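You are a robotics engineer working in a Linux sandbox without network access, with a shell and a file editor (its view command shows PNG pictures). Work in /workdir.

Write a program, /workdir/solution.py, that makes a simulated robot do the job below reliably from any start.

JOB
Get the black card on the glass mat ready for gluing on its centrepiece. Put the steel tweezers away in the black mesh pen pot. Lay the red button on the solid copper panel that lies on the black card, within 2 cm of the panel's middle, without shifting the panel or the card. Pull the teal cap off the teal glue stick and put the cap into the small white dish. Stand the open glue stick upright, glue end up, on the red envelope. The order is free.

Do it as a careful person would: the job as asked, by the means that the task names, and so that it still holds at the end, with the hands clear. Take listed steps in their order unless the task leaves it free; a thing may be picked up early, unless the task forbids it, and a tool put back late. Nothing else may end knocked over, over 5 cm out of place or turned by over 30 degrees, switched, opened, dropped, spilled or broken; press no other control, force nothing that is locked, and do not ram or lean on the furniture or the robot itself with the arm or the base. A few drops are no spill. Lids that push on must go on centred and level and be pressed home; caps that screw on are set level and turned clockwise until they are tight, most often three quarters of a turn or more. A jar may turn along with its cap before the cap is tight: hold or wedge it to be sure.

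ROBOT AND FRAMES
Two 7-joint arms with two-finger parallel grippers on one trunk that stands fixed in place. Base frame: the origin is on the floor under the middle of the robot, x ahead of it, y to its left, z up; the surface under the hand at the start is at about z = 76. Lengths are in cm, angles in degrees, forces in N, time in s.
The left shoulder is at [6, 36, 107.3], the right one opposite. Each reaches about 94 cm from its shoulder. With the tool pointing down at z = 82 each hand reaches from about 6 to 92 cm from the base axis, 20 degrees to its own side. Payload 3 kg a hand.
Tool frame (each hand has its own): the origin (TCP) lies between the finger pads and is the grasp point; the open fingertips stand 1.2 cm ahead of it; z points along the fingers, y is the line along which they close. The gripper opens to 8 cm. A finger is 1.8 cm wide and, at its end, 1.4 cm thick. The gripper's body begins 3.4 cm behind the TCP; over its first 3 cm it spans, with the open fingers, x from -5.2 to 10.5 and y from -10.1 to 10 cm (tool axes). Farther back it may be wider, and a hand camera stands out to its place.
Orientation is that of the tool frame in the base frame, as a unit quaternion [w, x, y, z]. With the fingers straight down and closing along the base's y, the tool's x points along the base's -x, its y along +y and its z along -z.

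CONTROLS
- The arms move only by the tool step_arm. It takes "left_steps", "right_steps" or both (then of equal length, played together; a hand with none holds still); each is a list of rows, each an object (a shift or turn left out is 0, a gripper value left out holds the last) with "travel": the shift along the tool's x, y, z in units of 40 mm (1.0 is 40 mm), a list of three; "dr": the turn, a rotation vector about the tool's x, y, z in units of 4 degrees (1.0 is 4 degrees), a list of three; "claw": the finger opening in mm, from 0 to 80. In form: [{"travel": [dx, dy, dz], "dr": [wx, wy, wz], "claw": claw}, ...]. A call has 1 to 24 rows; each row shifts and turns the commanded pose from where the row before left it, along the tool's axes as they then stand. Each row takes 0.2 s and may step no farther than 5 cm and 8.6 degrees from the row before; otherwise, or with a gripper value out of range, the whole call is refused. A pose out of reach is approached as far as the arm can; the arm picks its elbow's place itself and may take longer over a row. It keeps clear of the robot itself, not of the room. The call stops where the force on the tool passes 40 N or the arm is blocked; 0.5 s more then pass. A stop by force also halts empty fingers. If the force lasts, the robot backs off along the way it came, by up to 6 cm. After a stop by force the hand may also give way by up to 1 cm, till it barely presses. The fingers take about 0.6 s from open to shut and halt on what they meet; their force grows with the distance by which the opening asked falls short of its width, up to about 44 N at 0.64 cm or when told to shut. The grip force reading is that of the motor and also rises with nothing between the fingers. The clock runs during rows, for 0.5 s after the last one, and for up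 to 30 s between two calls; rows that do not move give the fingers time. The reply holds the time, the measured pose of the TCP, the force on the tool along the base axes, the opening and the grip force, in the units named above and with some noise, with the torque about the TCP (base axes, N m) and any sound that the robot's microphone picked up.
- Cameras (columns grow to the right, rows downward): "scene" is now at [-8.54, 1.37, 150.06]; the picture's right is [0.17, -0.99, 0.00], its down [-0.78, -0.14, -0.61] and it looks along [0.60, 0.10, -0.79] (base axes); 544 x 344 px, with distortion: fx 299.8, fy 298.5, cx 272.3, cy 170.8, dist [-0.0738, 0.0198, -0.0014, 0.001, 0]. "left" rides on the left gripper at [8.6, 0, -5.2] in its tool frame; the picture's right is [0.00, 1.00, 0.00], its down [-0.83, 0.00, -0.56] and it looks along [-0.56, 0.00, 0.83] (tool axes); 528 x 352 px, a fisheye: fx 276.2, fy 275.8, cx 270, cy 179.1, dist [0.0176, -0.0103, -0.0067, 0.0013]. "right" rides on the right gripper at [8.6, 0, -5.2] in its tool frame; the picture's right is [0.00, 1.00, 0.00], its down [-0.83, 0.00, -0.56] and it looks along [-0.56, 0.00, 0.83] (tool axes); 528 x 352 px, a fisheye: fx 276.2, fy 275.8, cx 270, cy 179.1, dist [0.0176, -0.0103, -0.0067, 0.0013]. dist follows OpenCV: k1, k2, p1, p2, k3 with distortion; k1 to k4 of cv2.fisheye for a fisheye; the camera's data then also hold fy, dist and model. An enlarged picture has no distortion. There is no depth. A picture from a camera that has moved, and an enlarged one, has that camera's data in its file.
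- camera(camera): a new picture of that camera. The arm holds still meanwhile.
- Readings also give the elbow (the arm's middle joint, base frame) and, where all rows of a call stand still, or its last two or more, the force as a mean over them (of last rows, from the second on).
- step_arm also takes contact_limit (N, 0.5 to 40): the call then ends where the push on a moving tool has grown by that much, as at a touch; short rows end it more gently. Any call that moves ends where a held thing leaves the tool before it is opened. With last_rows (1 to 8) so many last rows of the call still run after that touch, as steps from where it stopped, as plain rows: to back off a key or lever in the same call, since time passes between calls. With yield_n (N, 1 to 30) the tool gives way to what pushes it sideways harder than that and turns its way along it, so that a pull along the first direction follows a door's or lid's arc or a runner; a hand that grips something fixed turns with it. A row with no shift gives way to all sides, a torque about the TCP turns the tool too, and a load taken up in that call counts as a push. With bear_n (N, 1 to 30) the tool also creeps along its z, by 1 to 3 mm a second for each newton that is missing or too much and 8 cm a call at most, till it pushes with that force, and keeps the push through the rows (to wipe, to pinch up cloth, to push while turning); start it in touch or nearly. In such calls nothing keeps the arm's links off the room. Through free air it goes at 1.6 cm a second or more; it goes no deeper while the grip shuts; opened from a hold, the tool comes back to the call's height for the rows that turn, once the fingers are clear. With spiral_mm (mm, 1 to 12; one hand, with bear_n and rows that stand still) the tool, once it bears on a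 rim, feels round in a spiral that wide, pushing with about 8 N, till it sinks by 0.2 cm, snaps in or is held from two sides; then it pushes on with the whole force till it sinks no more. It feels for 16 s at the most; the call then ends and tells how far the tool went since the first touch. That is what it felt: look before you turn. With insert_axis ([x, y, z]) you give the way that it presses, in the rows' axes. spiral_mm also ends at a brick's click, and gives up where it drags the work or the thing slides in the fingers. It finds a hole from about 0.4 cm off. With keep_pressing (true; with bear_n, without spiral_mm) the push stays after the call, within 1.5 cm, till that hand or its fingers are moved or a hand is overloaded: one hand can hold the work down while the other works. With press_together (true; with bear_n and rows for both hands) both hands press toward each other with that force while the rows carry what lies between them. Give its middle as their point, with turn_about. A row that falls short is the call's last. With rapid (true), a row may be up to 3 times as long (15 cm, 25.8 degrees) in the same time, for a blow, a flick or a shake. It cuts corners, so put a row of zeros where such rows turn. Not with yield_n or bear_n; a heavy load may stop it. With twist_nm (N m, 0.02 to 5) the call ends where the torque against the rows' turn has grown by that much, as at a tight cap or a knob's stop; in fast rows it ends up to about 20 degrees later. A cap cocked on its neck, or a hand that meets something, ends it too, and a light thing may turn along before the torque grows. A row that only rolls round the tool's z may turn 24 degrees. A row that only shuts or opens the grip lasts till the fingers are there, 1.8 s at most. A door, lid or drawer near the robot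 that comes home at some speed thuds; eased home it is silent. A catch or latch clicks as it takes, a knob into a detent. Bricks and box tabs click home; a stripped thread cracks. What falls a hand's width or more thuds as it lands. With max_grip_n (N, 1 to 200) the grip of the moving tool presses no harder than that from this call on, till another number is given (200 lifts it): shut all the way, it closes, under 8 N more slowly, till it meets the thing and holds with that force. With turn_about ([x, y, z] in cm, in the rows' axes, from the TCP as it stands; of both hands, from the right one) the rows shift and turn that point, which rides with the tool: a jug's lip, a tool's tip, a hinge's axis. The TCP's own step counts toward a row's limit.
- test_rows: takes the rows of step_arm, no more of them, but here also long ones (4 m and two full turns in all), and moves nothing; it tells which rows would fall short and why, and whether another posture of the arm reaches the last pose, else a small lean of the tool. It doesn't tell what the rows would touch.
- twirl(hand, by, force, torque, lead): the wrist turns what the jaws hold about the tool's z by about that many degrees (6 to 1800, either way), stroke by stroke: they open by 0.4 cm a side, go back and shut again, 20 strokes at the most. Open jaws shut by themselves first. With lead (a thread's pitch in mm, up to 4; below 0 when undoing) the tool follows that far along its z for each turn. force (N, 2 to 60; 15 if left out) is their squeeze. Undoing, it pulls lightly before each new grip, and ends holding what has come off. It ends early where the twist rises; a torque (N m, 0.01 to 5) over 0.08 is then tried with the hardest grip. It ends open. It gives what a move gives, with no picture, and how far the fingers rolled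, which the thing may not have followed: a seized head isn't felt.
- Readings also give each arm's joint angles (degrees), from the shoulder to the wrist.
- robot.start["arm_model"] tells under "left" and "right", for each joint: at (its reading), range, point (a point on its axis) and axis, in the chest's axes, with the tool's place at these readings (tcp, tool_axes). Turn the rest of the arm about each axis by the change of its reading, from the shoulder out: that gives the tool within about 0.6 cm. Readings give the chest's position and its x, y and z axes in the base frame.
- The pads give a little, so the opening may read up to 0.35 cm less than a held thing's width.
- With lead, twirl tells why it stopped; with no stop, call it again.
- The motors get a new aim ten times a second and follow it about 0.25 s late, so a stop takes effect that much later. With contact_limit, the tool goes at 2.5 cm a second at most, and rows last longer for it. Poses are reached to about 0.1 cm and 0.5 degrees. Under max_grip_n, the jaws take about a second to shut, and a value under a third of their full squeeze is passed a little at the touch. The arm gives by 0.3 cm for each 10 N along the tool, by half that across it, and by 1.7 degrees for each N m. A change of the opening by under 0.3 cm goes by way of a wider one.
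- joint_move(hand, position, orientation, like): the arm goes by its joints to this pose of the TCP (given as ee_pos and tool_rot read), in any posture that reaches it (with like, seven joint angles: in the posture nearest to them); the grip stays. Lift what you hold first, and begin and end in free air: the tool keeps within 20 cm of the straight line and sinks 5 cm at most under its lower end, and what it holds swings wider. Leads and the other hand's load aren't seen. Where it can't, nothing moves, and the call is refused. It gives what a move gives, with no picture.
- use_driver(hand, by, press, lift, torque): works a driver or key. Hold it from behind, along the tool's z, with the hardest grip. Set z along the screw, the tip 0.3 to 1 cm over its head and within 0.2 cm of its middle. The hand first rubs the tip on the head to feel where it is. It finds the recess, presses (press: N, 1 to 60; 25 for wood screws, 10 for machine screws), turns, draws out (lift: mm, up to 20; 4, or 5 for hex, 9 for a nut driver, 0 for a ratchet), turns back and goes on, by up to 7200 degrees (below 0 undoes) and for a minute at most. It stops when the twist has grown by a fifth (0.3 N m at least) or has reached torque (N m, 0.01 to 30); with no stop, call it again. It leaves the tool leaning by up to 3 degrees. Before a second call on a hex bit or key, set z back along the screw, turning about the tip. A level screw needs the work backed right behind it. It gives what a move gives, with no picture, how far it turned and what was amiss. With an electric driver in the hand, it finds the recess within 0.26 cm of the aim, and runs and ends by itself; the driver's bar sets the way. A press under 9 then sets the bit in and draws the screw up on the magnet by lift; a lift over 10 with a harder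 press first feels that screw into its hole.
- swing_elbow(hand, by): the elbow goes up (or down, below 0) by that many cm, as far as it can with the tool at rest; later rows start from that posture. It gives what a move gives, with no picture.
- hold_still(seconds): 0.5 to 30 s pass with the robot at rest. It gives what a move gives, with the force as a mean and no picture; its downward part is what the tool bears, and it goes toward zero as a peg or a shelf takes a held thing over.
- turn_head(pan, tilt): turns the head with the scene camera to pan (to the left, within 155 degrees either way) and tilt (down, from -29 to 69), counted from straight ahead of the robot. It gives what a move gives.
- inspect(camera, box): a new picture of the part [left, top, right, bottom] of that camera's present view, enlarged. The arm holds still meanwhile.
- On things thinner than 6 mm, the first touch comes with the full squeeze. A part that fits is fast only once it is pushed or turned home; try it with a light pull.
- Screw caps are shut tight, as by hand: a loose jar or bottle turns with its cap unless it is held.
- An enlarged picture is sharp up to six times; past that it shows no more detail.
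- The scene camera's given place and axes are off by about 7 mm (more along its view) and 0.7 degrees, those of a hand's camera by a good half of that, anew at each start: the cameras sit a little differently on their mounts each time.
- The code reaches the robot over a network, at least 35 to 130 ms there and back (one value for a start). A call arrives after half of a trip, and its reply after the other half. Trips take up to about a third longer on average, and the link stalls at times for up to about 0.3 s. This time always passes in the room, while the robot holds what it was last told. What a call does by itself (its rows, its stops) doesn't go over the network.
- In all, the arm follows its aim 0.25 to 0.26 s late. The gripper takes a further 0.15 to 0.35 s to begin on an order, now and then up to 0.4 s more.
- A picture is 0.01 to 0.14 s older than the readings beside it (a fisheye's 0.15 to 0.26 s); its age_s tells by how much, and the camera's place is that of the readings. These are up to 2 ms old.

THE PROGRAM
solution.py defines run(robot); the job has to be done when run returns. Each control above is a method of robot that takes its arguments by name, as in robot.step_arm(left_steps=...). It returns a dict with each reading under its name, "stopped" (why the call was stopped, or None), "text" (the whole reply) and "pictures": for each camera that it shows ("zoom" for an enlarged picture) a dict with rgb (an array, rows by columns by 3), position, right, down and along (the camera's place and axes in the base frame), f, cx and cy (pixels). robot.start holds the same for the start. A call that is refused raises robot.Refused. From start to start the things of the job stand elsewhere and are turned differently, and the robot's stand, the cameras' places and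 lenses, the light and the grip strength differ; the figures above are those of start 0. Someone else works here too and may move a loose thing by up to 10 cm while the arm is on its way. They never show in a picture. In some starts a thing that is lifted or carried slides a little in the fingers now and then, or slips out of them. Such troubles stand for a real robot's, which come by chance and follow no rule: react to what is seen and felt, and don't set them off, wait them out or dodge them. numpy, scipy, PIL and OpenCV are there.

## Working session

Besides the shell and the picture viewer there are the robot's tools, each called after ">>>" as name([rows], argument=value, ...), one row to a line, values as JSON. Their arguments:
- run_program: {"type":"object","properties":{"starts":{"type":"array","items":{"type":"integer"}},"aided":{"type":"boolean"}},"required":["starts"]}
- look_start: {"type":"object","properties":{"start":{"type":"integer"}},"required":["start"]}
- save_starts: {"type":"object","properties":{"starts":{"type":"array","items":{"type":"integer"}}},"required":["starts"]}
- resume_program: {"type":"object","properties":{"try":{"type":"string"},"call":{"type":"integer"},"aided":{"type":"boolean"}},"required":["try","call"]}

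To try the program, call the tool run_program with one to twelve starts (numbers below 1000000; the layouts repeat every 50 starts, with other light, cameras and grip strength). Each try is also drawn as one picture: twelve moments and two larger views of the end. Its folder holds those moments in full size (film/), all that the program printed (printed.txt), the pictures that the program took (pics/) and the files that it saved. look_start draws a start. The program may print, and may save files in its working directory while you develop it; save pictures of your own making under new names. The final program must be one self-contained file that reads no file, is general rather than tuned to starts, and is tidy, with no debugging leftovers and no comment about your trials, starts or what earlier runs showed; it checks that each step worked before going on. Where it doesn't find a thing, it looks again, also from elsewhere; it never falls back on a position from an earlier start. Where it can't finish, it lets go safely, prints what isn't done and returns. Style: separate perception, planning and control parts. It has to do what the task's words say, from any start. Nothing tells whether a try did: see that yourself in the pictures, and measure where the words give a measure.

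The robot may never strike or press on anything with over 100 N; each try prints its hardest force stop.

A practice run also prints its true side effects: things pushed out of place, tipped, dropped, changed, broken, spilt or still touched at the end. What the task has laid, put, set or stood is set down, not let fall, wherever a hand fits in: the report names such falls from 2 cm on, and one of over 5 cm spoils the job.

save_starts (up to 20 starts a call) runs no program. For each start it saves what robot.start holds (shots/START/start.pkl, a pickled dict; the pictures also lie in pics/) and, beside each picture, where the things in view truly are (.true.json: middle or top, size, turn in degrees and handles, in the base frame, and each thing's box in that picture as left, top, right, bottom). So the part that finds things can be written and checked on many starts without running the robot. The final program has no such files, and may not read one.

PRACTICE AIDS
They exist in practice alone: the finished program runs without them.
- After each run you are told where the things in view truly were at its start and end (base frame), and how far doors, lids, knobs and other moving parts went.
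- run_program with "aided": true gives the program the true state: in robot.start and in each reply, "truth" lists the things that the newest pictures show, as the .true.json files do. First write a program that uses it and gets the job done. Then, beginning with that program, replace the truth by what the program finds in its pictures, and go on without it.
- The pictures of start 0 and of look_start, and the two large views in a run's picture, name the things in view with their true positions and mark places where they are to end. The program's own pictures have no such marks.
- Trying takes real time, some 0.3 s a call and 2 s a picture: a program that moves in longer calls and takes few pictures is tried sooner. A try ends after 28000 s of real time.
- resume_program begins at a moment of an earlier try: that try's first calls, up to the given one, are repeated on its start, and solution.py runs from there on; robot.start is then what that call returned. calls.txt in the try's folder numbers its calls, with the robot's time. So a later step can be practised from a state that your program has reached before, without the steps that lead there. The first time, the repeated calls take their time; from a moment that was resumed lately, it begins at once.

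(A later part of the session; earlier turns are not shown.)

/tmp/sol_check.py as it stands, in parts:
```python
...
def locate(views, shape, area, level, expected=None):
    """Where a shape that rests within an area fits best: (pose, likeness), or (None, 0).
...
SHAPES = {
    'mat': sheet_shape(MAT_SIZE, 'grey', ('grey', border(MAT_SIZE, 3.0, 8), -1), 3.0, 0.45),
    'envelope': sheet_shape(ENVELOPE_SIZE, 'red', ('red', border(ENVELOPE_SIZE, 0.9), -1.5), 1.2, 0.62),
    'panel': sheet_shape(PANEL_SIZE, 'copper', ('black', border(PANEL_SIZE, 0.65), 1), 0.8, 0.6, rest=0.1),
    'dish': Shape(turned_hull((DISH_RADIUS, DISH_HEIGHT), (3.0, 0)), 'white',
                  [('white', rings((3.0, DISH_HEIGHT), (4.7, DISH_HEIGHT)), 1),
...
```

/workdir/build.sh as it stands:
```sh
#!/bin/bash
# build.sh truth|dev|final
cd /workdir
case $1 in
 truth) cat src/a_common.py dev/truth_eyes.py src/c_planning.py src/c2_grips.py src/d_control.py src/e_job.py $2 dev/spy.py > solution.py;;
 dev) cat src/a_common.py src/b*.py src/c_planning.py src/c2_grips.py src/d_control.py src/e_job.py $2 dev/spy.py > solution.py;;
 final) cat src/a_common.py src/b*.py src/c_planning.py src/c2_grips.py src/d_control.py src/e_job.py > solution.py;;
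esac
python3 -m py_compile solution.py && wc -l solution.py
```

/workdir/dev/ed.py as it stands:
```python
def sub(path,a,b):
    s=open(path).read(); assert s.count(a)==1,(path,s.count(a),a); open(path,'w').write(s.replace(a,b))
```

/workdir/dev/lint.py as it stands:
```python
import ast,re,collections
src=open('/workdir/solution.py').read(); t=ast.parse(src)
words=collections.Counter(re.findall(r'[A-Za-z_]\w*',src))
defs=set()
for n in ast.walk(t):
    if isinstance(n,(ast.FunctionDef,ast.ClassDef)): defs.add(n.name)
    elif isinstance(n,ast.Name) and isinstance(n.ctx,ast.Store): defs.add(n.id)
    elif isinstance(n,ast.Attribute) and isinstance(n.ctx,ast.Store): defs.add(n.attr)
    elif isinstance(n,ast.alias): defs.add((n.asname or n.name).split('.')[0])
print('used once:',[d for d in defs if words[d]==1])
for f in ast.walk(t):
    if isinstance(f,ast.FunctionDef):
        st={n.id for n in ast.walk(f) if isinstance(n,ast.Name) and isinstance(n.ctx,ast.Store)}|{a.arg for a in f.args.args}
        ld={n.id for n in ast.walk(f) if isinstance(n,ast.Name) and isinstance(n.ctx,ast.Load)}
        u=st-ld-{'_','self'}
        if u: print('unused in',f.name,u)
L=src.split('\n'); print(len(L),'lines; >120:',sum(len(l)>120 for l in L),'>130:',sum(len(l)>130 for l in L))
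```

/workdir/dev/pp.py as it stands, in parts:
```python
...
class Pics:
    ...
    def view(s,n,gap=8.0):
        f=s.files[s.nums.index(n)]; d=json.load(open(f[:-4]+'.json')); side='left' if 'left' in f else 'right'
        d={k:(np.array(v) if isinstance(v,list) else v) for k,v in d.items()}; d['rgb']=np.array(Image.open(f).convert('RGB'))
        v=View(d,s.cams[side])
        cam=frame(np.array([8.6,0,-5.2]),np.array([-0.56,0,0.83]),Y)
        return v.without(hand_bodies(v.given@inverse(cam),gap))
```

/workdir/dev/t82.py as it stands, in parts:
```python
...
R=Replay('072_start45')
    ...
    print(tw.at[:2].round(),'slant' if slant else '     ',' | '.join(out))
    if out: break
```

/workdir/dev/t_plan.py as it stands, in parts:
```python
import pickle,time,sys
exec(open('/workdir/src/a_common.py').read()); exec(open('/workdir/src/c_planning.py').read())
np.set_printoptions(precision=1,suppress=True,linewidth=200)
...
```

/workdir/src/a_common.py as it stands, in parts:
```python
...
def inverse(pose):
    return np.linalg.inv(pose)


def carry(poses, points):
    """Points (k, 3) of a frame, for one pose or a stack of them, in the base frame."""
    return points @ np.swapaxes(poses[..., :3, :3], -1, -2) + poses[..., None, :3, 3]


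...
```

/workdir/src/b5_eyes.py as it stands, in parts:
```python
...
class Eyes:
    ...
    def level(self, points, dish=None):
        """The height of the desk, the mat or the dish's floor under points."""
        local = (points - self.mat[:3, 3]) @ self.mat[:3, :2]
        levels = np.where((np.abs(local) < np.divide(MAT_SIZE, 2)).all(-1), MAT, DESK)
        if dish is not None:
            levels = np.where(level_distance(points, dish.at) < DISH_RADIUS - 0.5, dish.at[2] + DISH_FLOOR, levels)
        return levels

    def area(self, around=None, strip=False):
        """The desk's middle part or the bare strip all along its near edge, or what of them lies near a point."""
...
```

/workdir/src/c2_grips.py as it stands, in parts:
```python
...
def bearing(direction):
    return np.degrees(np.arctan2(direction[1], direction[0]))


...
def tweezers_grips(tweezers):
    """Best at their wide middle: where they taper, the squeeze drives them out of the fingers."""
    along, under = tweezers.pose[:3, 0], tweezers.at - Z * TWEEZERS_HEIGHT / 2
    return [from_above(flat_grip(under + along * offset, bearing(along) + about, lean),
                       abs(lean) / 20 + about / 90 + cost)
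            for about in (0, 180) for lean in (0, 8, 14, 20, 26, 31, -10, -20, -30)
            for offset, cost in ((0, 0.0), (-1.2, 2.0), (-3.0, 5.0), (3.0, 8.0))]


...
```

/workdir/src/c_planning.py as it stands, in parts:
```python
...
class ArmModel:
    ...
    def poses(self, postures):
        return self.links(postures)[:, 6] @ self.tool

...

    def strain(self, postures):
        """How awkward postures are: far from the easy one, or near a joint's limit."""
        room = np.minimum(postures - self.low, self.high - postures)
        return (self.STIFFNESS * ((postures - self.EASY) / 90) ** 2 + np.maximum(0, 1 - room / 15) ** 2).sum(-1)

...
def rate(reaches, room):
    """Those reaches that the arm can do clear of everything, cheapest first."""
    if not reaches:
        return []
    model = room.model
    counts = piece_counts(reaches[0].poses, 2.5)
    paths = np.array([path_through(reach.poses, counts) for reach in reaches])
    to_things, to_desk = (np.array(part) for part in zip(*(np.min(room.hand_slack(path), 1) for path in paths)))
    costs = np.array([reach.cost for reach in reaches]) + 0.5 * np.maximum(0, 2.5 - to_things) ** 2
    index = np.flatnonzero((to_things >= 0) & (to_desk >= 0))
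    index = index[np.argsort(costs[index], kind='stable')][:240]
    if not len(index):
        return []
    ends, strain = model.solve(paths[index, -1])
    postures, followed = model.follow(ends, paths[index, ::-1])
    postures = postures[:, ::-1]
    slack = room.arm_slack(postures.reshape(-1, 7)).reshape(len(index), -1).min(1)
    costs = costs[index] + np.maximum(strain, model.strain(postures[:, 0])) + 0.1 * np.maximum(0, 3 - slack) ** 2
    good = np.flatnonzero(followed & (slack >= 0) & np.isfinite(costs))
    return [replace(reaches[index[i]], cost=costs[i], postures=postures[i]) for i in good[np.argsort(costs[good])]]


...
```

>>> run_program(starts=[195,245,295,345], aided=true)

```text
start 195: the program ran to its end; ended at 187 s after 88 calls; force stops 0; side effects: none; picture: runs/075_start195/film.png
truly, at the start (base frame, cm): steel craft tweezers middle [91.6, -17.1, 76.8], turned -122.0 degrees; pen pot middle [59.5, 2.0, 80.9], turned -72.0 degrees; button middle [55.3, 11.6, 76.2], turned 144.0 degrees; copper spacer panel middle [73.7, 4.5, 76.6], turned -93.0 degrees; glue stick middle [60.0, -23.0, 80.3], turned -90.0 degrees; small dish middle [71.4, -18.3, 77.7], turned 29.0 degrees; red envelope middle [42.3, 27.5, 76.0], turned 92.0 degrees; glue stick cap middle [60.0, -23.0, 84.1], turned -90.0 degrees; short lamp head middle [85.8, -32.5, 133.6], turned to 0.0 degrees (shut -60.0, open 60.0); red gel pen cap middle [61.1, -1.2, 86.7], turned -72.0 degrees; yellow gel pen cap middle [60.1, -1.6, 86.8], turned -72.0 degrees; red gel pen middle [60.2, 1.5, 82.3], turned -72.0 degrees; yellow gel pen middle [59.2, 1.1, 82.3], turned -72.0 degrees; black card panel middle [73.7, 4.7, 76.5], turned -94.0 degrees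; clear glue cap middle [87.7, 16.1, 78.1], turned -90.0 degrees
truly, at the end (base frame, cm): steel craft tweezers middle [58.5, -0.1, 82.0], turned 130.0 degrees; pen pot middle [59.5, 2.0, 80.9], turned -72.0 degrees; button middle [55.3, 11.6, 76.2], turned 144.0 degrees; copper spacer panel middle [73.7, 4.5, 76.6], turned -93.0 degrees; glue stick middle [60.0, -23.0, 80.3], turned -90.0 degrees; small dish middle [71.4, -18.3, 77.7], turned 29.0 degrees; red envelope middle [42.3, 27.5, 76.0], turned 92.0 degrees; craft glue bottle middle [57.7, -67.0, 77.5], turned -90.0 degrees; glue stick cap middle [60.0, -23.0, 84.1], turned -90.0 degrees; cream card base middle [72.5, -50.5, 76.0], turned -88.0 degrees
truly, parts that move: short lamp head turns from -60 (shut) to 60 (open) degrees: 0 at the start, 0 to 0 on the way, 0 at the end; tweezer leg turns from 0 (shut) to 4 (open) degrees: -0 at the start, -0 to -0 on the way, -0 at the end; sliding press bed slides from 0 (shut) to 170 (open) mm: 0 at the start, 0 to 0 on the way, 0 at the end; press crank turns from 0 (shut) to 360 (open) degrees: 0 at the start, 0 to 0 on the way, 0 at the end
[57] holding the tweezers
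[64] ~~ tweezers in right off [-0.52  0.05  0.44] tilt 30
[65] ~~ tweezers in right off [-0.52  0.05  0.44] tilt 30
[86] set the tweezers down
[88] done: the tweezers in the pen pot
[88] NOT done: the button on the middle of the copper panel
[88] NOT done: the open glue stick upright on the envelope
[88] NOT done: the cap in the dish
[88] cpu 28.5

start 245: the program ran to its end; ended at 128 s after 56 calls; force stops 0; side effects: none; picture: runs/075_start245/film.png
truly, at the start (base frame, cm): steel craft tweezers middle [91.6, -17.2, 76.8], turned -122.0 degrees; pen pot middle [59.5, 2.0, 80.9], turned -72.0 degrees; button middle [55.3, 11.6, 76.2], turned 144.0 degrees; copper spacer panel middle [73.7, 4.5, 76.6], turned -93.0 degrees; glue stick middle [60.0, -23.0, 80.3], turned -90.0 degrees; small dish middle [71.4, -18.3, 77.7], turned 29.0 degrees; red envelope middle [42.3, 27.5, 76.0], turned 92.0 degrees; glue stick cap middle [60.0, -23.0, 84.1], turned -90.0 degrees; red gel pen cap middle [61.1, -1.2, 86.7], turned -72.0 degrees; yellow gel pen cap middle [60.1, -1.6, 86.8], turned -72.0 degrees; red gel pen middle [60.2, 1.5, 82.3], turned -72.0 degrees; yellow gel pen middle [59.2, 1.1, 82.3], turned -72.0 degrees; black card panel middle [73.7, 4.7, 76.5], turned -94.0 degrees; short lamp head middle [85.8, -32.5, 133.6], turned to 0.0 degrees (shut -60.0, open 60.0); clear glue cap middle [87.7, 16.1, 78.1], turned -90.0 degrees
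truly, at the end (base frame, cm): pen pot middle [59.5, 2.0, 80.9], turned -72.0 degrees; button middle [55.3, 11.6, 76.2], turned 144.0 degrees; copper spacer panel middle [73.7, 4.5, 76.6], turned -93.0 degrees; glue stick middle [60.0, -23.0, 80.3], turned -90.0 degrees; small dish middle [71.4, -18.3, 77.7], turned 29.0 degrees; red envelope middle [42.3, 27.5, 76.0], turned 92.0 degrees; craft glue bottle middle [57.7, -67.0, 77.5], turned -90.0 degrees; glue stick cap middle [60.0, -23.0, 84.1], turned -90.0 degrees; cream card base middle [72.5, -50.5, 76.0], turned -88.0 degrees
truly, parts that move: short lamp head turns from -60 (shut) to 60 (open) degrees: 0 at the start, 0 to 0 on the way, 0 at the end; tweezer leg turns from 0 (shut) to 4 (open) degrees: -0 at the start, -0 to -0 on the way, -0 at the end; sliding press bed slides from 0 (shut) to 170 (open) mm: 0 at the start, 0 to 0 on the way, 0 at the end; press crank turns from 0 (shut) to 360 (open) degrees: 0 at the start, 0 to 0 on the way, 0 at the end
[53] ~~ look: tweezers seen [ 93.25 -15.52  76.78] true [93.6, -14.9, 76.8]
[53] things have changed on the way to the tweezers; planning anew
[54] setback: no way to reach it clear of other things
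[56] NOT done: the tweezers in the pen pot
[56] NOT done: the button on the middle of the copper panel
[56] NOT done: the open glue stick upright on the envelope
[56] NOT done: the cap in the dish
[56] cpu 27.7

start 295: the program ran to its end; ended at 83 s after 35 calls; force stops 0; side effects: none; picture: runs/075_start295/film.png
truly, at the start (base frame, cm): steel craft tweezers middle [91.6, -17.2, 76.8], turned -122.0 degrees; pen pot middle [59.5, 2.0, 80.9], turned -72.0 degrees; button middle [55.3, 11.6, 76.2], turned 144.0 degrees; copper spacer panel middle [73.7, 4.5, 76.6], turned -93.0 degrees; glue stick middle [60.0, -23.0, 80.3], turned -90.0 degrees; small dish middle [71.4, -18.3, 77.7], turned 29.0 degrees; red envelope middle [42.3, 27.5, 76.0], turned 92.0 degrees; glue stick cap middle [60.0, -23.0, 84.1], turned -90.0 degrees; red gel pen cap middle [61.1, -1.2, 86.7], turned -72.0 degrees; yellow gel pen cap middle [60.1, -1.6, 86.8], turned -72.0 degrees; red gel pen middle [60.2, 1.5, 82.3], turned -72.0 degrees; yellow gel pen middle [59.2, 1.1, 82.3], turned -72.0 degrees; black card panel middle [73.7, 4.7, 76.5], turned -94.0 degrees; white background panel middle [76.5, -35.0, 76.0], turned -92.0 degrees; clear glue cap middle [87.7, 16.1, 78.1], turned -90.0 degrees; copper art deco frame middle [74.6, -5.4, 76.5], turned -95.0 degrees
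truly, at the end (base frame, cm): pen pot middle [59.5, 2.0, 80.9], turned -72.0 degrees; button middle [55.3, 11.6, 76.2], turned 144.0 degrees; copper spacer panel middle [73.7, 4.5, 76.6], turned -93.0 degrees; glue stick middle [60.0, -23.0, 80.3], turned -90.0 degrees; small dish middle [71.4, -18.3, 77.7], turned 29.0 degrees; red envelope middle [42.3, 27.5, 76.0], turned 92.0 degrees; craft glue bottle middle [57.7, -67.0, 77.5], turned -90.0 degrees; glue stick cap middle [60.0, -23.0, 84.1], turned -90.0 degrees; cream card base middle [72.5, -50.5, 76.0], turned -88.0 degrees
truly, parts that move: tweezer leg turns from 0 (shut) to 4 (open) degrees: -0 at the start, -0 to -0 on the way, -0 at the end
[32] holding the tweezers
[33] heard thud
[33] setback: the tweezers slipped out of the fingers
[35] NOT done: the tweezers in the pen pot
[35] NOT done: the button on the middle of the copper panel
[35] NOT done: the open glue stick upright on the envelope
[35] NOT done: the cap in the dish
[35] cpu 16.5

start 345: the program ran to its end; ended at 186 s after 88 calls; force stops 0; side effects: none; picture: runs/075_start345/film.png
truly, at the start (base frame, cm): steel craft tweezers middle [91.6, -17.2, 76.8], turned -122.0 degrees; pen pot middle [59.5, 2.0, 80.9], turned -72.0 degrees; button middle [55.3, 11.6, 76.2], turned 144.0 degrees; copper spacer panel middle [73.7, 4.5, 76.6], turned -93.0 degrees; glue stick middle [60.0, -23.0, 80.3], turned -90.0 degrees; small dish middle [71.4, -18.3, 77.7], turned 29.0 degrees; red envelope middle [42.3, 27.5, 76.0], turned 92.0 degrees; glue stick cap middle [60.0, -23.0, 84.1], turned -90.0 degrees; yellow gel pen cap middle [60.1, -1.6, 86.8], turned -72.0 degrees; red gel pen cap middle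 [61.1, -1.2, 86.7], turned -72.0 degrees; yellow gel pen middle [59.2, 1.1, 82.3], turned -72.0 degrees; red gel pen middle [60.2, 1.5, 82.3], turned -72.0 degrees; short lamp head middle [85.8, -32.5, 133.6], turned to 0.0 degrees (shut -60.0, open 60.0)
truly, at the end (base frame, cm): steel craft tweezers middle [61.3, 1.9, 82.3], turned 52.0 degrees; pen pot middle [59.5, 2.0, 80.9], turned -72.0 degrees; button middle [55.3, 11.6, 76.2], turned 144.0 degrees; copper spacer panel middle [73.7, 4.5, 76.6], turned -93.0 degrees; glue stick middle [60.0, -23.0, 80.3], turned -90.0 degrees; small dish middle [71.4, -18.3, 77.7], turned 29.0 degrees; red envelope middle [42.3, 27.5, 76.0], turned 92.0 degrees; craft glue bottle middle [57.7, -67.0, 77.5], turned -90.0 degrees; glue stick cap middle [60.0, -23.0, 84.1], turned -90.0 degrees; cream card base middle [72.5, -50.5, 76.0], turned -88.0 degrees
truly, parts that move: short lamp head turns from -60 (shut) to 60 (open) degrees: 0 at the start, 0 to 0 on the way, 0 at the end; tweezer leg turns from 0 (shut) to 4 (open) degrees: -0 at the start, -0 to -0 on the way, -0 at the end; sliding press bed slides from 0 (shut) to 170 (open) mm: 0 at the start, 0 to 0 on the way, 0 at the end; press crank turns from 0 (shut) to 360 (open) degrees: 0 at the start, 0 to 0 on the way, 0 at the end
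[57] holding the tweezers
[86] set the tweezers down
[88] done: the tweezers in the pen pot
[88] NOT done: the button on the middle of the copper panel
[88] NOT done: the open glue stick upright on the envelope
[88] NOT done: the cap in the dish
[88] cpu 28.1
```

```bash
cd /workdir && cp solution_final_1530.py solution.py; for s in 195 245 295 345; do echo == $s; grep -E "steel|pick>grip|pick>retreat|feel_down|meet>go_to" runs/075_start$s/calls.log | cut -c1-230 | head -10; done; python3 - <<'E'
import cv2,glob,numpy as np
f=sorted(glob.glob('/workdir/runs/075_start295/film/*'))
print(f)
a=[cv2.imread(x) for x in f[-4:]]
print(a[0].shape)
cv2.imwrite('/tmp/m.png',cv2.resize(np.vstack([np.hstack(a[:2]),np.hstack(a[2:])]),None,fx=1.3,fy=1.3,interpolation=cv2.INTER_CUBIC))
E
```

```text
== 195
     locate steel 7.0 60 [ 91.66 -17.51  76.78] 0.58 / 0.60
     locate steel 7.0 60 [ 91.77 -17.24  76.78] 0.67 / 0.60
     locate steel 7.0 60 [ 91.66 -17.23  76.78] 0.76 / 0.60
     locate steel 7.0 60 [ 91.67 -17.14  76.78] 0.71 / 0.60
55 t=124.4 step_arm work>pick>feel_down>creep right [91.49, -16.8, 78.02] gap 4.28 F [0.3, 0.6, 0.8] J [9, 81, 8, 40, 4, 30, -22] stopped in row 11 (right hand): the force on the tool changed by as much as was asked; the commanded
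56 t=127.4 step_arm _run_code>work>pick>grip right [91.48, -16.8, 78.04] gap 1.18 F [0.4, -0.1, -0.8] J [9, 81, 8, 40, 4, 30, -22]  
57 t=129.1 step_arm work>pick>retreat>move right [91.52, -16.83, 85.45] gap 1.18 F [0.0, -1.0, -0.5] J [8, 69, 8, 52, 4, 30, -21]  
58 t=136.0 step_arm hand_over_tweezers>meet>go_to>move right [44.01, -0.52, 92.71] gap 1.17 F [1.1, 0.3, -0.3] J [-51, 63, 78, 151, -1, -5, -83]  
59 t=137.1 step_arm hand_over_tweezers>meet>go_to>move right [44.03, -0.59, 86.65] gap 1.17 F [0.0, 1.1, 0.2] J [-47, 69, 69, 148, -4, -8, -88]  
83 t=178.4 step_arm put_in_place>set_down>feel_down>creep left [57.08, 1.69, 87.29] gap 0.87 F [-0.9, 0.2, 0.4] J [25, 27, 9, 113, -7, 41, -37] stopped in row 13 (left hand): the force on the tool changed by as much as was asked; 
== 245
     locate steel 7.0 60 [ 91.85 -17.34  76.78] 0.59 / 0.60
     locate steel 7.0 60 [ 91.68 -17.26  76.78] 0.67 / 0.60
     locate steel 7.0 60 [ 91.56 -17.3   76.78] 0.80 / 0.60
     locate steel 7.0 60 [ 93.25 -15.52  76.78] 0.65 / 0.60
== 295
     locate steel 7.0 60 [ 91.75 -17.33  76.78] 0.60 / 0.60
     locate steel 7.0 60 [ 91.6  -17.35  76.78] 0.77 / 0.60
     locate steel 7.0 60 [ 91.72 -17.36  76.78] 0.71 / 0.60
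30 t=70.3 step_arm work>pick>feel_down>creep right [91.46, -17.18, 78.02] gap 4.31 F [0.9, -0.2, 0.4] J [9, 80, 7, 41, 5, 29, -23] stopped in row 9 (right hand): the force on the tool changed by as much as was asked; the commanded
31 t=72.9 step_arm _run_code>work>pick>grip right [91.45, -17.18, 78.03] gap 1.1 F [-0.4, 0.3, -0.1] J [9, 80, 7, 41, 5, 29, -23]  
32 t=74.7 step_arm work>pick>retreat>move right [91.41, -17.1, 85.56] gap 1.1 F [-0.7, 0.4, -1.1] J [8, 68, 7, 53, 5, 30, -22]  
33 t=78.6 step_arm hand_over_tweezers>meet>go_to>move right [81.49, -13.9, 92.4] gap 0.03 F [-0.7, -0.7, 0.0] J [-4, 44, 24, 93, 12, 15, -41] stopped in row 9 (right hand): the held thing left the tool; the commanded pose is now t
== 345
     locate steel 7.0 60 [ 92.17 -17.03  76.78] 0.54 / 0.60
     locate steel 7.0 60 [ 91.88 -17.19  76.78] 0.62 / 0.60
     locate steel 7.0 60 [ 91.66 -17.27  76.78] 0.75 / 0.60
     locate steel 7.0 60 [ 91.79 -17.24  76.78] 0.70 / 0.60
55 t=122.7 step_arm work>pick>feel_down>creep right [91.53, -17.08, 78.01] gap 4.31 F [-0.9, -0.5, -0.6] J [8, 81, 9, 40, 4, 30, -24] stopped in row 11 (right hand): the force on the tool changed by as much as was asked; the comma
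56 t=125.6 step_arm _run_code>work>pick>grip right [91.53, -17.08, 78.02] gap 1.17 F [0.0, 0.5, 0.1] J [8, 81, 9, 40, 4, 30, -24]  
57 t=127.4 step_arm work>pick>retreat>move right [91.41, -17.18, 85.62] gap 1.17 F [0.4, -1.0, -0.9] J [7, 68, 9, 53, 4, 30, -23]  
58 t=134.3 step_arm hand_over_tweezers>meet>go_to>move right [43.92, -0.72, 92.54] gap 1.17 F [-0.1, -0.3, -1.1] J [-52, 63, 77, 151, -2, -5, -82]  
59 t=135.5 step_arm hand_over_tweezers>meet>go_to>move right [43.95, -0.63, 86.53] gap 1.17 F [0.0, 1.3, 0.3] J [-47, 69, 68, 148, -5, -8, -87]  
83 t=177.1 step_arm put_in_place>set_down>feel_down>creep left [61.78, 2.71, 87.39] gap 0.89 F [1.4, 0.8, 0.4] J [23, 32, 8, 104, -6, 44, -40] stopped in row 14 (left hand): the force on the tool changed by as much as was asked; t
['/workdir/runs/075_start295/film/00_0s.png', '/workdir/runs/075_start295/film/01_6s.png', '/workdir/runs/075_start295/film/02_11s.png', '/workdir/runs/075_start295/film/03_18s.png', '/workdir/runs/075_start295/film/04_25s.png', '/workdir/runs/075_start295/film/05_30s.png', '/workdir/runs/075_start295/film/06_54s.png', '/workdir/runs/075_start295/film/07_60s.png', '/workdir/runs/075_start295/film/08_65s.png', '/workdir/runs/075_start295/film/09_73s.png', '/workdir/runs/075_start295/film/10_79s.png', '/workdir/runs/075_start295/film/11_83s.png']
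(400, 640, 3)
```

View /tmp/m.png

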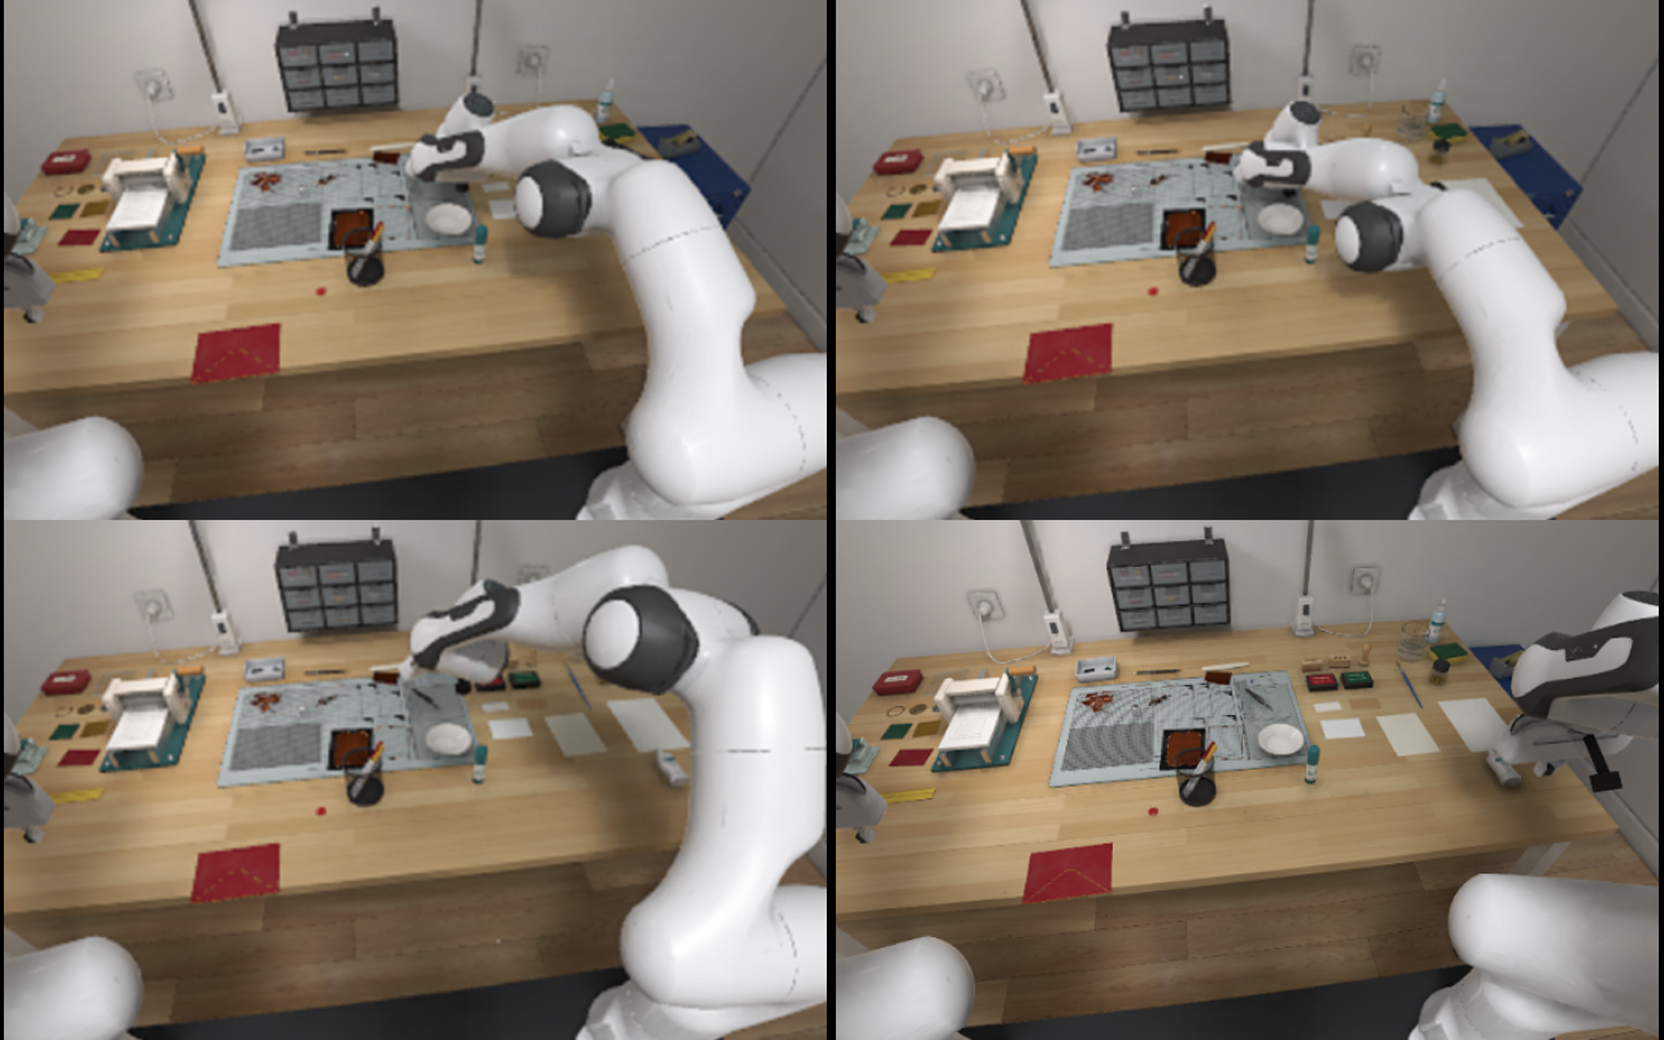

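```bash
cd /workdir && cat > dev/t83.py <<'E'
from pp import *
np.set_printoptions(precision=2,suppress=True,linewidth=200)
P=Pics('071_start45'); E=P.eyes
lv=lambda p:E.level(p)
def show(tag,views,area):
    for k in ('tweezers','tweezers on edge'):
        t=time.time(); p,l=locate(views,SHAPES[k],area,lv)
        print(tag,k,None if p is None else (p[:2,3],round(bearing(p[:3,0]))),round(l,2),'%.1fs'%(time.time()-t))
at=np.array([92,-16,76.])
show('usual',[P.view(n) for n in P.nums if 110<n<138],E.area(at))
show('all',[P.view(n) for n in P.nums if 110<n<168],E.area(at))
show('all wide',[P.view(n) for n in P.nums if 110<n<168],E.area())
show('close',[P.view(171,3.4)],E.area(at))
show('flat all',[P.view(n) for n in P.nums if n<60],E.area(at))
show('flat close',[P.view(99,3.4)],E.area(at))
show('last',[P.view(n) for n in P.nums if 270<n],E.area(at))
E
dev/py dev/t83.py & 
python3 - <<'E'
import sys; sys.path.insert(0,'dev')
from ed import sub
sub('src/c2_grips.py','''                       abs(lean) / 20 + about / 90 + cost)
            for about in (0, 180) for lean in (0, 8, 14, 20, 26, 31, -10, -20, -30)
''','''                       abs(lean) / 20 + 2.0 * (lean < -30) + about / 90 + cost)
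            for about in (0, 180) for lean in (0, 8, 14, 20, 26, 31, -10, -20, -30, -40, -48)
''')
E
sed -i 's/\[(-10,0).*(0,3)\]/[(-0.6,-0.6),(0,0),(1.6,1.8),(2,2.4),(3,0),(0,3),(3,3)]/; s/    if out: break//' dev/t82.py; dev/py dev/t82.py > /tmp/o82; wait; cat /tmp/o82
```

```text
usual tweezers (array([ 95.41, -14.66]), -144) 0.42 0.8s
usual tweezers on edge (array([ 92.3 , -14.93]), 64) 0.64 1.8s
all tweezers (array([ 93.35, -13.17]), -116) 0.44 1.9s
all tweezers on edge (array([ 92.58, -14.29]), 65) 0.72 4.3s
all wide tweezers (array([ 93.32, -13.22]), -116) 0.44 2.3s
all wide tweezers on edge (array([ 92.5 , -14.54]), 64) 0.72 19.7s
close tweezers (array([ 92.66, -14.  ]), 66) 0.51 0.2s
close tweezers on edge (array([ 95.53, -26.  ]), -3) 0.69 0.5s
flat all tweezers (array([ 91.63, -17.34]), 59) 0.69 2.1s
flat all tweezers on edge (array([ 91.2 , -16.68]), 58) 0.62 4.7s
flat close tweezers (array([ 91.55, -17.17]), 58) 0.73 0.2s
flat close tweezers on edge (array([ 95.18, -26.01]), -3) 0.67 0.5s
last tweezers (array([ 92.99, -13.82]), -116) 0.46 2.0s
last tweezers on edge (array([ 92.59, -14.29]), 64) 0.73 4.4s
[ 91. -18.]       right yaw    0 lean  31 roll  0 toe -2.5 cost 7.4 elbow 44 n7 second [0.0, 0.3]
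[ 91. -18.] slant right yaw  -22 lean  31 roll  0 toe 0.5 cost 3.3 elbow 45 n14 second [0.0, 0.3]
[ 92. -17.]       right yaw  180 lean -48 roll  0 toe -0.8 cost 10.3 elbow 41 n3 second [0.0, 0.3]
[ 92. -17.] slant right yaw  -32 lean  31 roll  0 toe 0.5 cost 4.1 elbow 43 n10 second [0.0, 0.3]
[ 93. -16.]       
[ 93. -16.] slant 
[ 94. -15.]       
[ 94. -15.] slant 
[ 95. -17.]       
[ 95. -17.] slant 
[ 92. -14.]       right yaw  180 lean -48 roll  0 toe -0.8 cost 10.9 elbow 37 n3 second [0.0, 0.3]
[ 92. -14.] slant right yaw  -22 lean  31 roll  0 toe -0.7 cost 5.8 elbow 40 n3 second [0.0, 0.3]
[ 95. -14.]       
[ 95. -14.] slant 
```

```bash
cd /workdir && cat > dev/t84.py <<'E'
from pp import *
np.set_printoptions(precision=1,suppress=True,linewidth=200)
for run in sys.argv[1:]:
    P=Pics(run); E=P.eyes; lv=lambda p:E.level(p)
    x,y,_=E.mat[:3,3]; area=(x-16.5,x+16.5,y-28,y+28)
    views=[P.view(n) for n in P.nums[-8:]]
    t=time.time(); p,l=locate(views,SHAPES['tweezers on edge'],area,lv)
    print(run,None if p is None else (p[:2,3]-[x,y],round(bearing(p[:3,0]))),round(l,2),'%.1fs'%(time.time()-t),flush=True)
E
dev/py dev/t84.py 071_start40 071_start41 071_start42 071_start43 & dev/py dev/t84.py 071_start44 071_start46 071_start47 071_start48; wait
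python3 - <<'E'
import sys; sys.path.insert(0,'dev')
from ed import sub
sub('src/c_planning.py','''    def strain(self, postures):
''','''    def might_reach(self, goals):
        """Which poses are no farther away than the stretched arm is long."""
        shoulder, elbow, wrist = self.points[[1, 3, 5]]
        local = carry(inverse(self.tool), wrist[None])
        length = np.linalg.norm(elbow - shoulder) + np.linalg.norm(wrist - elbow) + np.linalg.norm(local[0, :2])
        return np.linalg.norm(carry(goals, local * Z)[:, 0] - shoulder, axis=1) < length + 0.5

    def strain(self, postures):
''')
sub('src/c_planning.py','np.flatnonzero((to_things >= 0) & (to_desk >= 0))','np.flatnonzero((to_things >= 0) & (to_desk >= 0) & model.might_reach(paths[:, -1]))')
E
cat >> dev/t82.py <<'E'
for side in ('left','right'):
    m=R.arms[side].model
    q=np.random.default_rng(0).uniform(m.low,m.high,(200000,7)); q[:,3]=36
    print(side,m.might_reach(m.poses(q)).mean(), m.points[[0,1,2,3,4,5,6]])
E
dev/py dev/t82.py
```

```text
071_start44 (array([-4.4, -1. ]), 82) 0.71 7.1s
071_start40 (array([-4.3, -1.1]), 79) 0.72 7.2s
071_start41 (array([-4.4, -1. ]), 82) 0.72 6.4s
071_start46 (array([-4.4, -0.9]), 83) 0.72 7.0s
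071_start42 (array([-4.3, -1.1]), 77) 0.71 7.4s
071_start47 (array([-4.5, -1.2]), 81) 0.69 7.4s
071_start43 (array([-4.3, -1.1]), 81) 0.72 6.8s
071_start48 (array([-8.3,  4. ]), 163) 0.69 8.5s
[ 91. -18.]       right yaw    0 lean  31 roll  0 toe -2.5 cost 7.4 elbow 44 n7 second [0.0, 0.3]
[ 91. -18.] slant right yaw  -22 lean  31 roll  0 toe 0.5 cost 3.3 elbow 45 n43 second [0.0, 0.3]
[ 92. -17.]       right yaw  180 lean -48 roll  0 toe -0.8 cost 10.3 elbow 41 n3 second [0.0, 0.3]
[ 92. -17.] slant right yaw  -32 lean  31 roll  0 toe 0.5 cost 4.1 elbow 43 n35 second [0.0, 0.3]
[ 93. -16.]       
[ 93. -16.] slant right yaw  -32 lean  31 roll  0 toe -2.5 cost 8.9 elbow 44 n12 second [0.0, 0.3]
[ 94. -15.]       
[ 94. -15.] slant right yaw  -32 lean  31 roll  0 toe -2.5 cost 9.6 elbow 37 n9 second [0.0, 0.3]
[ 95. -17.]       
[ 95. -17.] slant right yaw  138 lean -40 roll  0 toe -2.5 cost 14.3 elbow 48 n3 second [0.0, 0.3]
[ 92. -14.]       right yaw  180 lean -48 roll  0 toe -0.8 cost 10.9 elbow 37 n3 second [0.0, 0.3]
[ 92. -14.] slant right yaw  -22 lean  31 roll  0 toe -0.7 cost 5.8 elbow 40 n21 second [0.0, 0.3]
[ 95. -14.]       
[ 95. -14.] slant right yaw  138 lean -40 roll  0 toe -2.5 cost 14.8 elbow 43 n3 second [0.0, 0.3]
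left 1.0 [[  5.99  36.   107.3 ]
 [  5.99  36.   107.3 ]
 [  9.85  35.23 138.65]
 [ 17.72  33.01 137.63]
 [ 55.54  22.39 137.76]
 [ 55.54  22.39 137.76]
 [ 64.01  20.   127.05]]
right 1.0 [[  5.99 -36.   107.3 ]
 [  5.99 -36.   107.3 ]
 [ -4.6  -37.01 137.06]
 [  2.99 -35.31 139.81]
 [ 40.12 -27.98 129.31]
 [ 40.12 -27.98 129.31]
 [ 48.77 -26.36 118.6 ]]
```

```bash
cd /workdir && ./build.sh final && python3 dev/lint.py; wc -l solution.py; diff solution.py solution_final_1530.py; ls runs | tail -5
```

```text
2186 solution.py
used once: []
2187 lines; >120: 0 >130: 0
2186 solution.py
1049,1055d1048
<     def might_reach(self, goals):
<         """Which poses are no farther away than the stretched arm is long."""
<         shoulder, elbow, wrist = self.points[[1, 3, 5]]
<         local = carry(inverse(self.tool), wrist[None])
<         length = np.linalg.norm(elbow - shoulder) + np.linalg.norm(wrist - elbow) + np.linalg.norm(local[0, :2])
<         return np.linalg.norm(carry(goals, local * Z)[:, 0] - shoulder, axis=1) < length + 0.5
< 
1217c1210
<     index = np.flatnonzero((to_things >= 0) & (to_desk >= 0) & model.might_reach(paths[:, -1]))
---
>     index = np.flatnonzero((to_things >= 0) & (to_desk >= 0))
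1339c1332
< def flat_grip(spot, yaw, lean):
---
> def flat_grip(spot, yaw, lean, roll=0.0):
1341c1334
<     pose = turn(Z, yaw) @ POINTING_DOWN @ turn(Y, -lean)
---
>     pose = turn(Z, yaw) @ POINTING_DOWN @ turn(Y, -lean) @ turn(X, roll)
1364d1356
<     """Best at their wide middle: where they taper, the squeeze drives them out of the fingers."""
1366,1369c1358,1361
<     return [from_above(flat_grip(under + along * offset, bearing(along) + about, lean),
<                        abs(lean) / 20 + 2.0 * (lean < -30) + about / 90 + cost)
<             for about in (0, 180) for lean in (0, 8, 14, 20, 26, 31, -10, -20, -30, -40, -48)
<             for offset, cost in ((0, 0.0), (-1.2, 2.0), (-3.0, 5.0), (3.0, 8.0))]
---
>     return [from_above(flat_grip(under + along * offset, bearing(along) + about, lean, roll),
>                        abs(lean) / 20 + abs(roll) / 3 + about / 90 + cost)
>             for about in (0, 180) for lean in (0, 8, 14, 20, 26, 31, -10, -20, -30)
>             for offset, cost in ((0, 0.0), (-1.2, 0.4), (-3.0, 4.0), (3.0, 8.0)) for roll in (0, -5, 5)]
1431c1423
<     for reach, slant in itertools.product(reaches, (-42, -32, -22, 22, 32, 42)):
---
>     for reach, slant in itertools.product(reaches, (-42, -22, 22, 42)):
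1632d1623
<         self.empty = 0.0      # the opening below which it is gone
1649c1640
<         return self.gap > self.empty
---
>         return self.gap > 0.4 * self.width
1729c1720
<         self.width, self.empty = self.gap, min(least, 0.4 * self.gap)
---
>         self.width = self.gap
1750d1740
< POOR_GRIP = 4   # the cost from which a better grip on the tweezers is looked for
1969,1970c1959
<         """The opening and what makes the grips: the usual ones, or in a tight or far place narrower or slanted ones."""
<         options = []
---
>         """The opening and what makes the grips: the usual ones, or for a tight place narrower or slanted ones."""
1975,1982c1964,1966
<             costs = [reach.cost for room in rooms for reach in rate(grips(self.things[name]), room)]
<             if costs:
<                 options.append((min(costs) + abs(wider), opening, grips))
<                 if name != 'tweezers' or min(costs) < POOR_GRIP:
<                     break
<         if not options:
<             raise Setback(f'the fingers cannot get around the {name}')
<         return min(options, key=lambda option: option[0])[1:]
---
>             if any(rate(grips(self.things[name]), room) for room in rooms):
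>                 return opening, grips
>         raise Setback(f'no room for the fingers around the {name}')
074_start95
075_start195
075_start245
075_start295
075_start345
```

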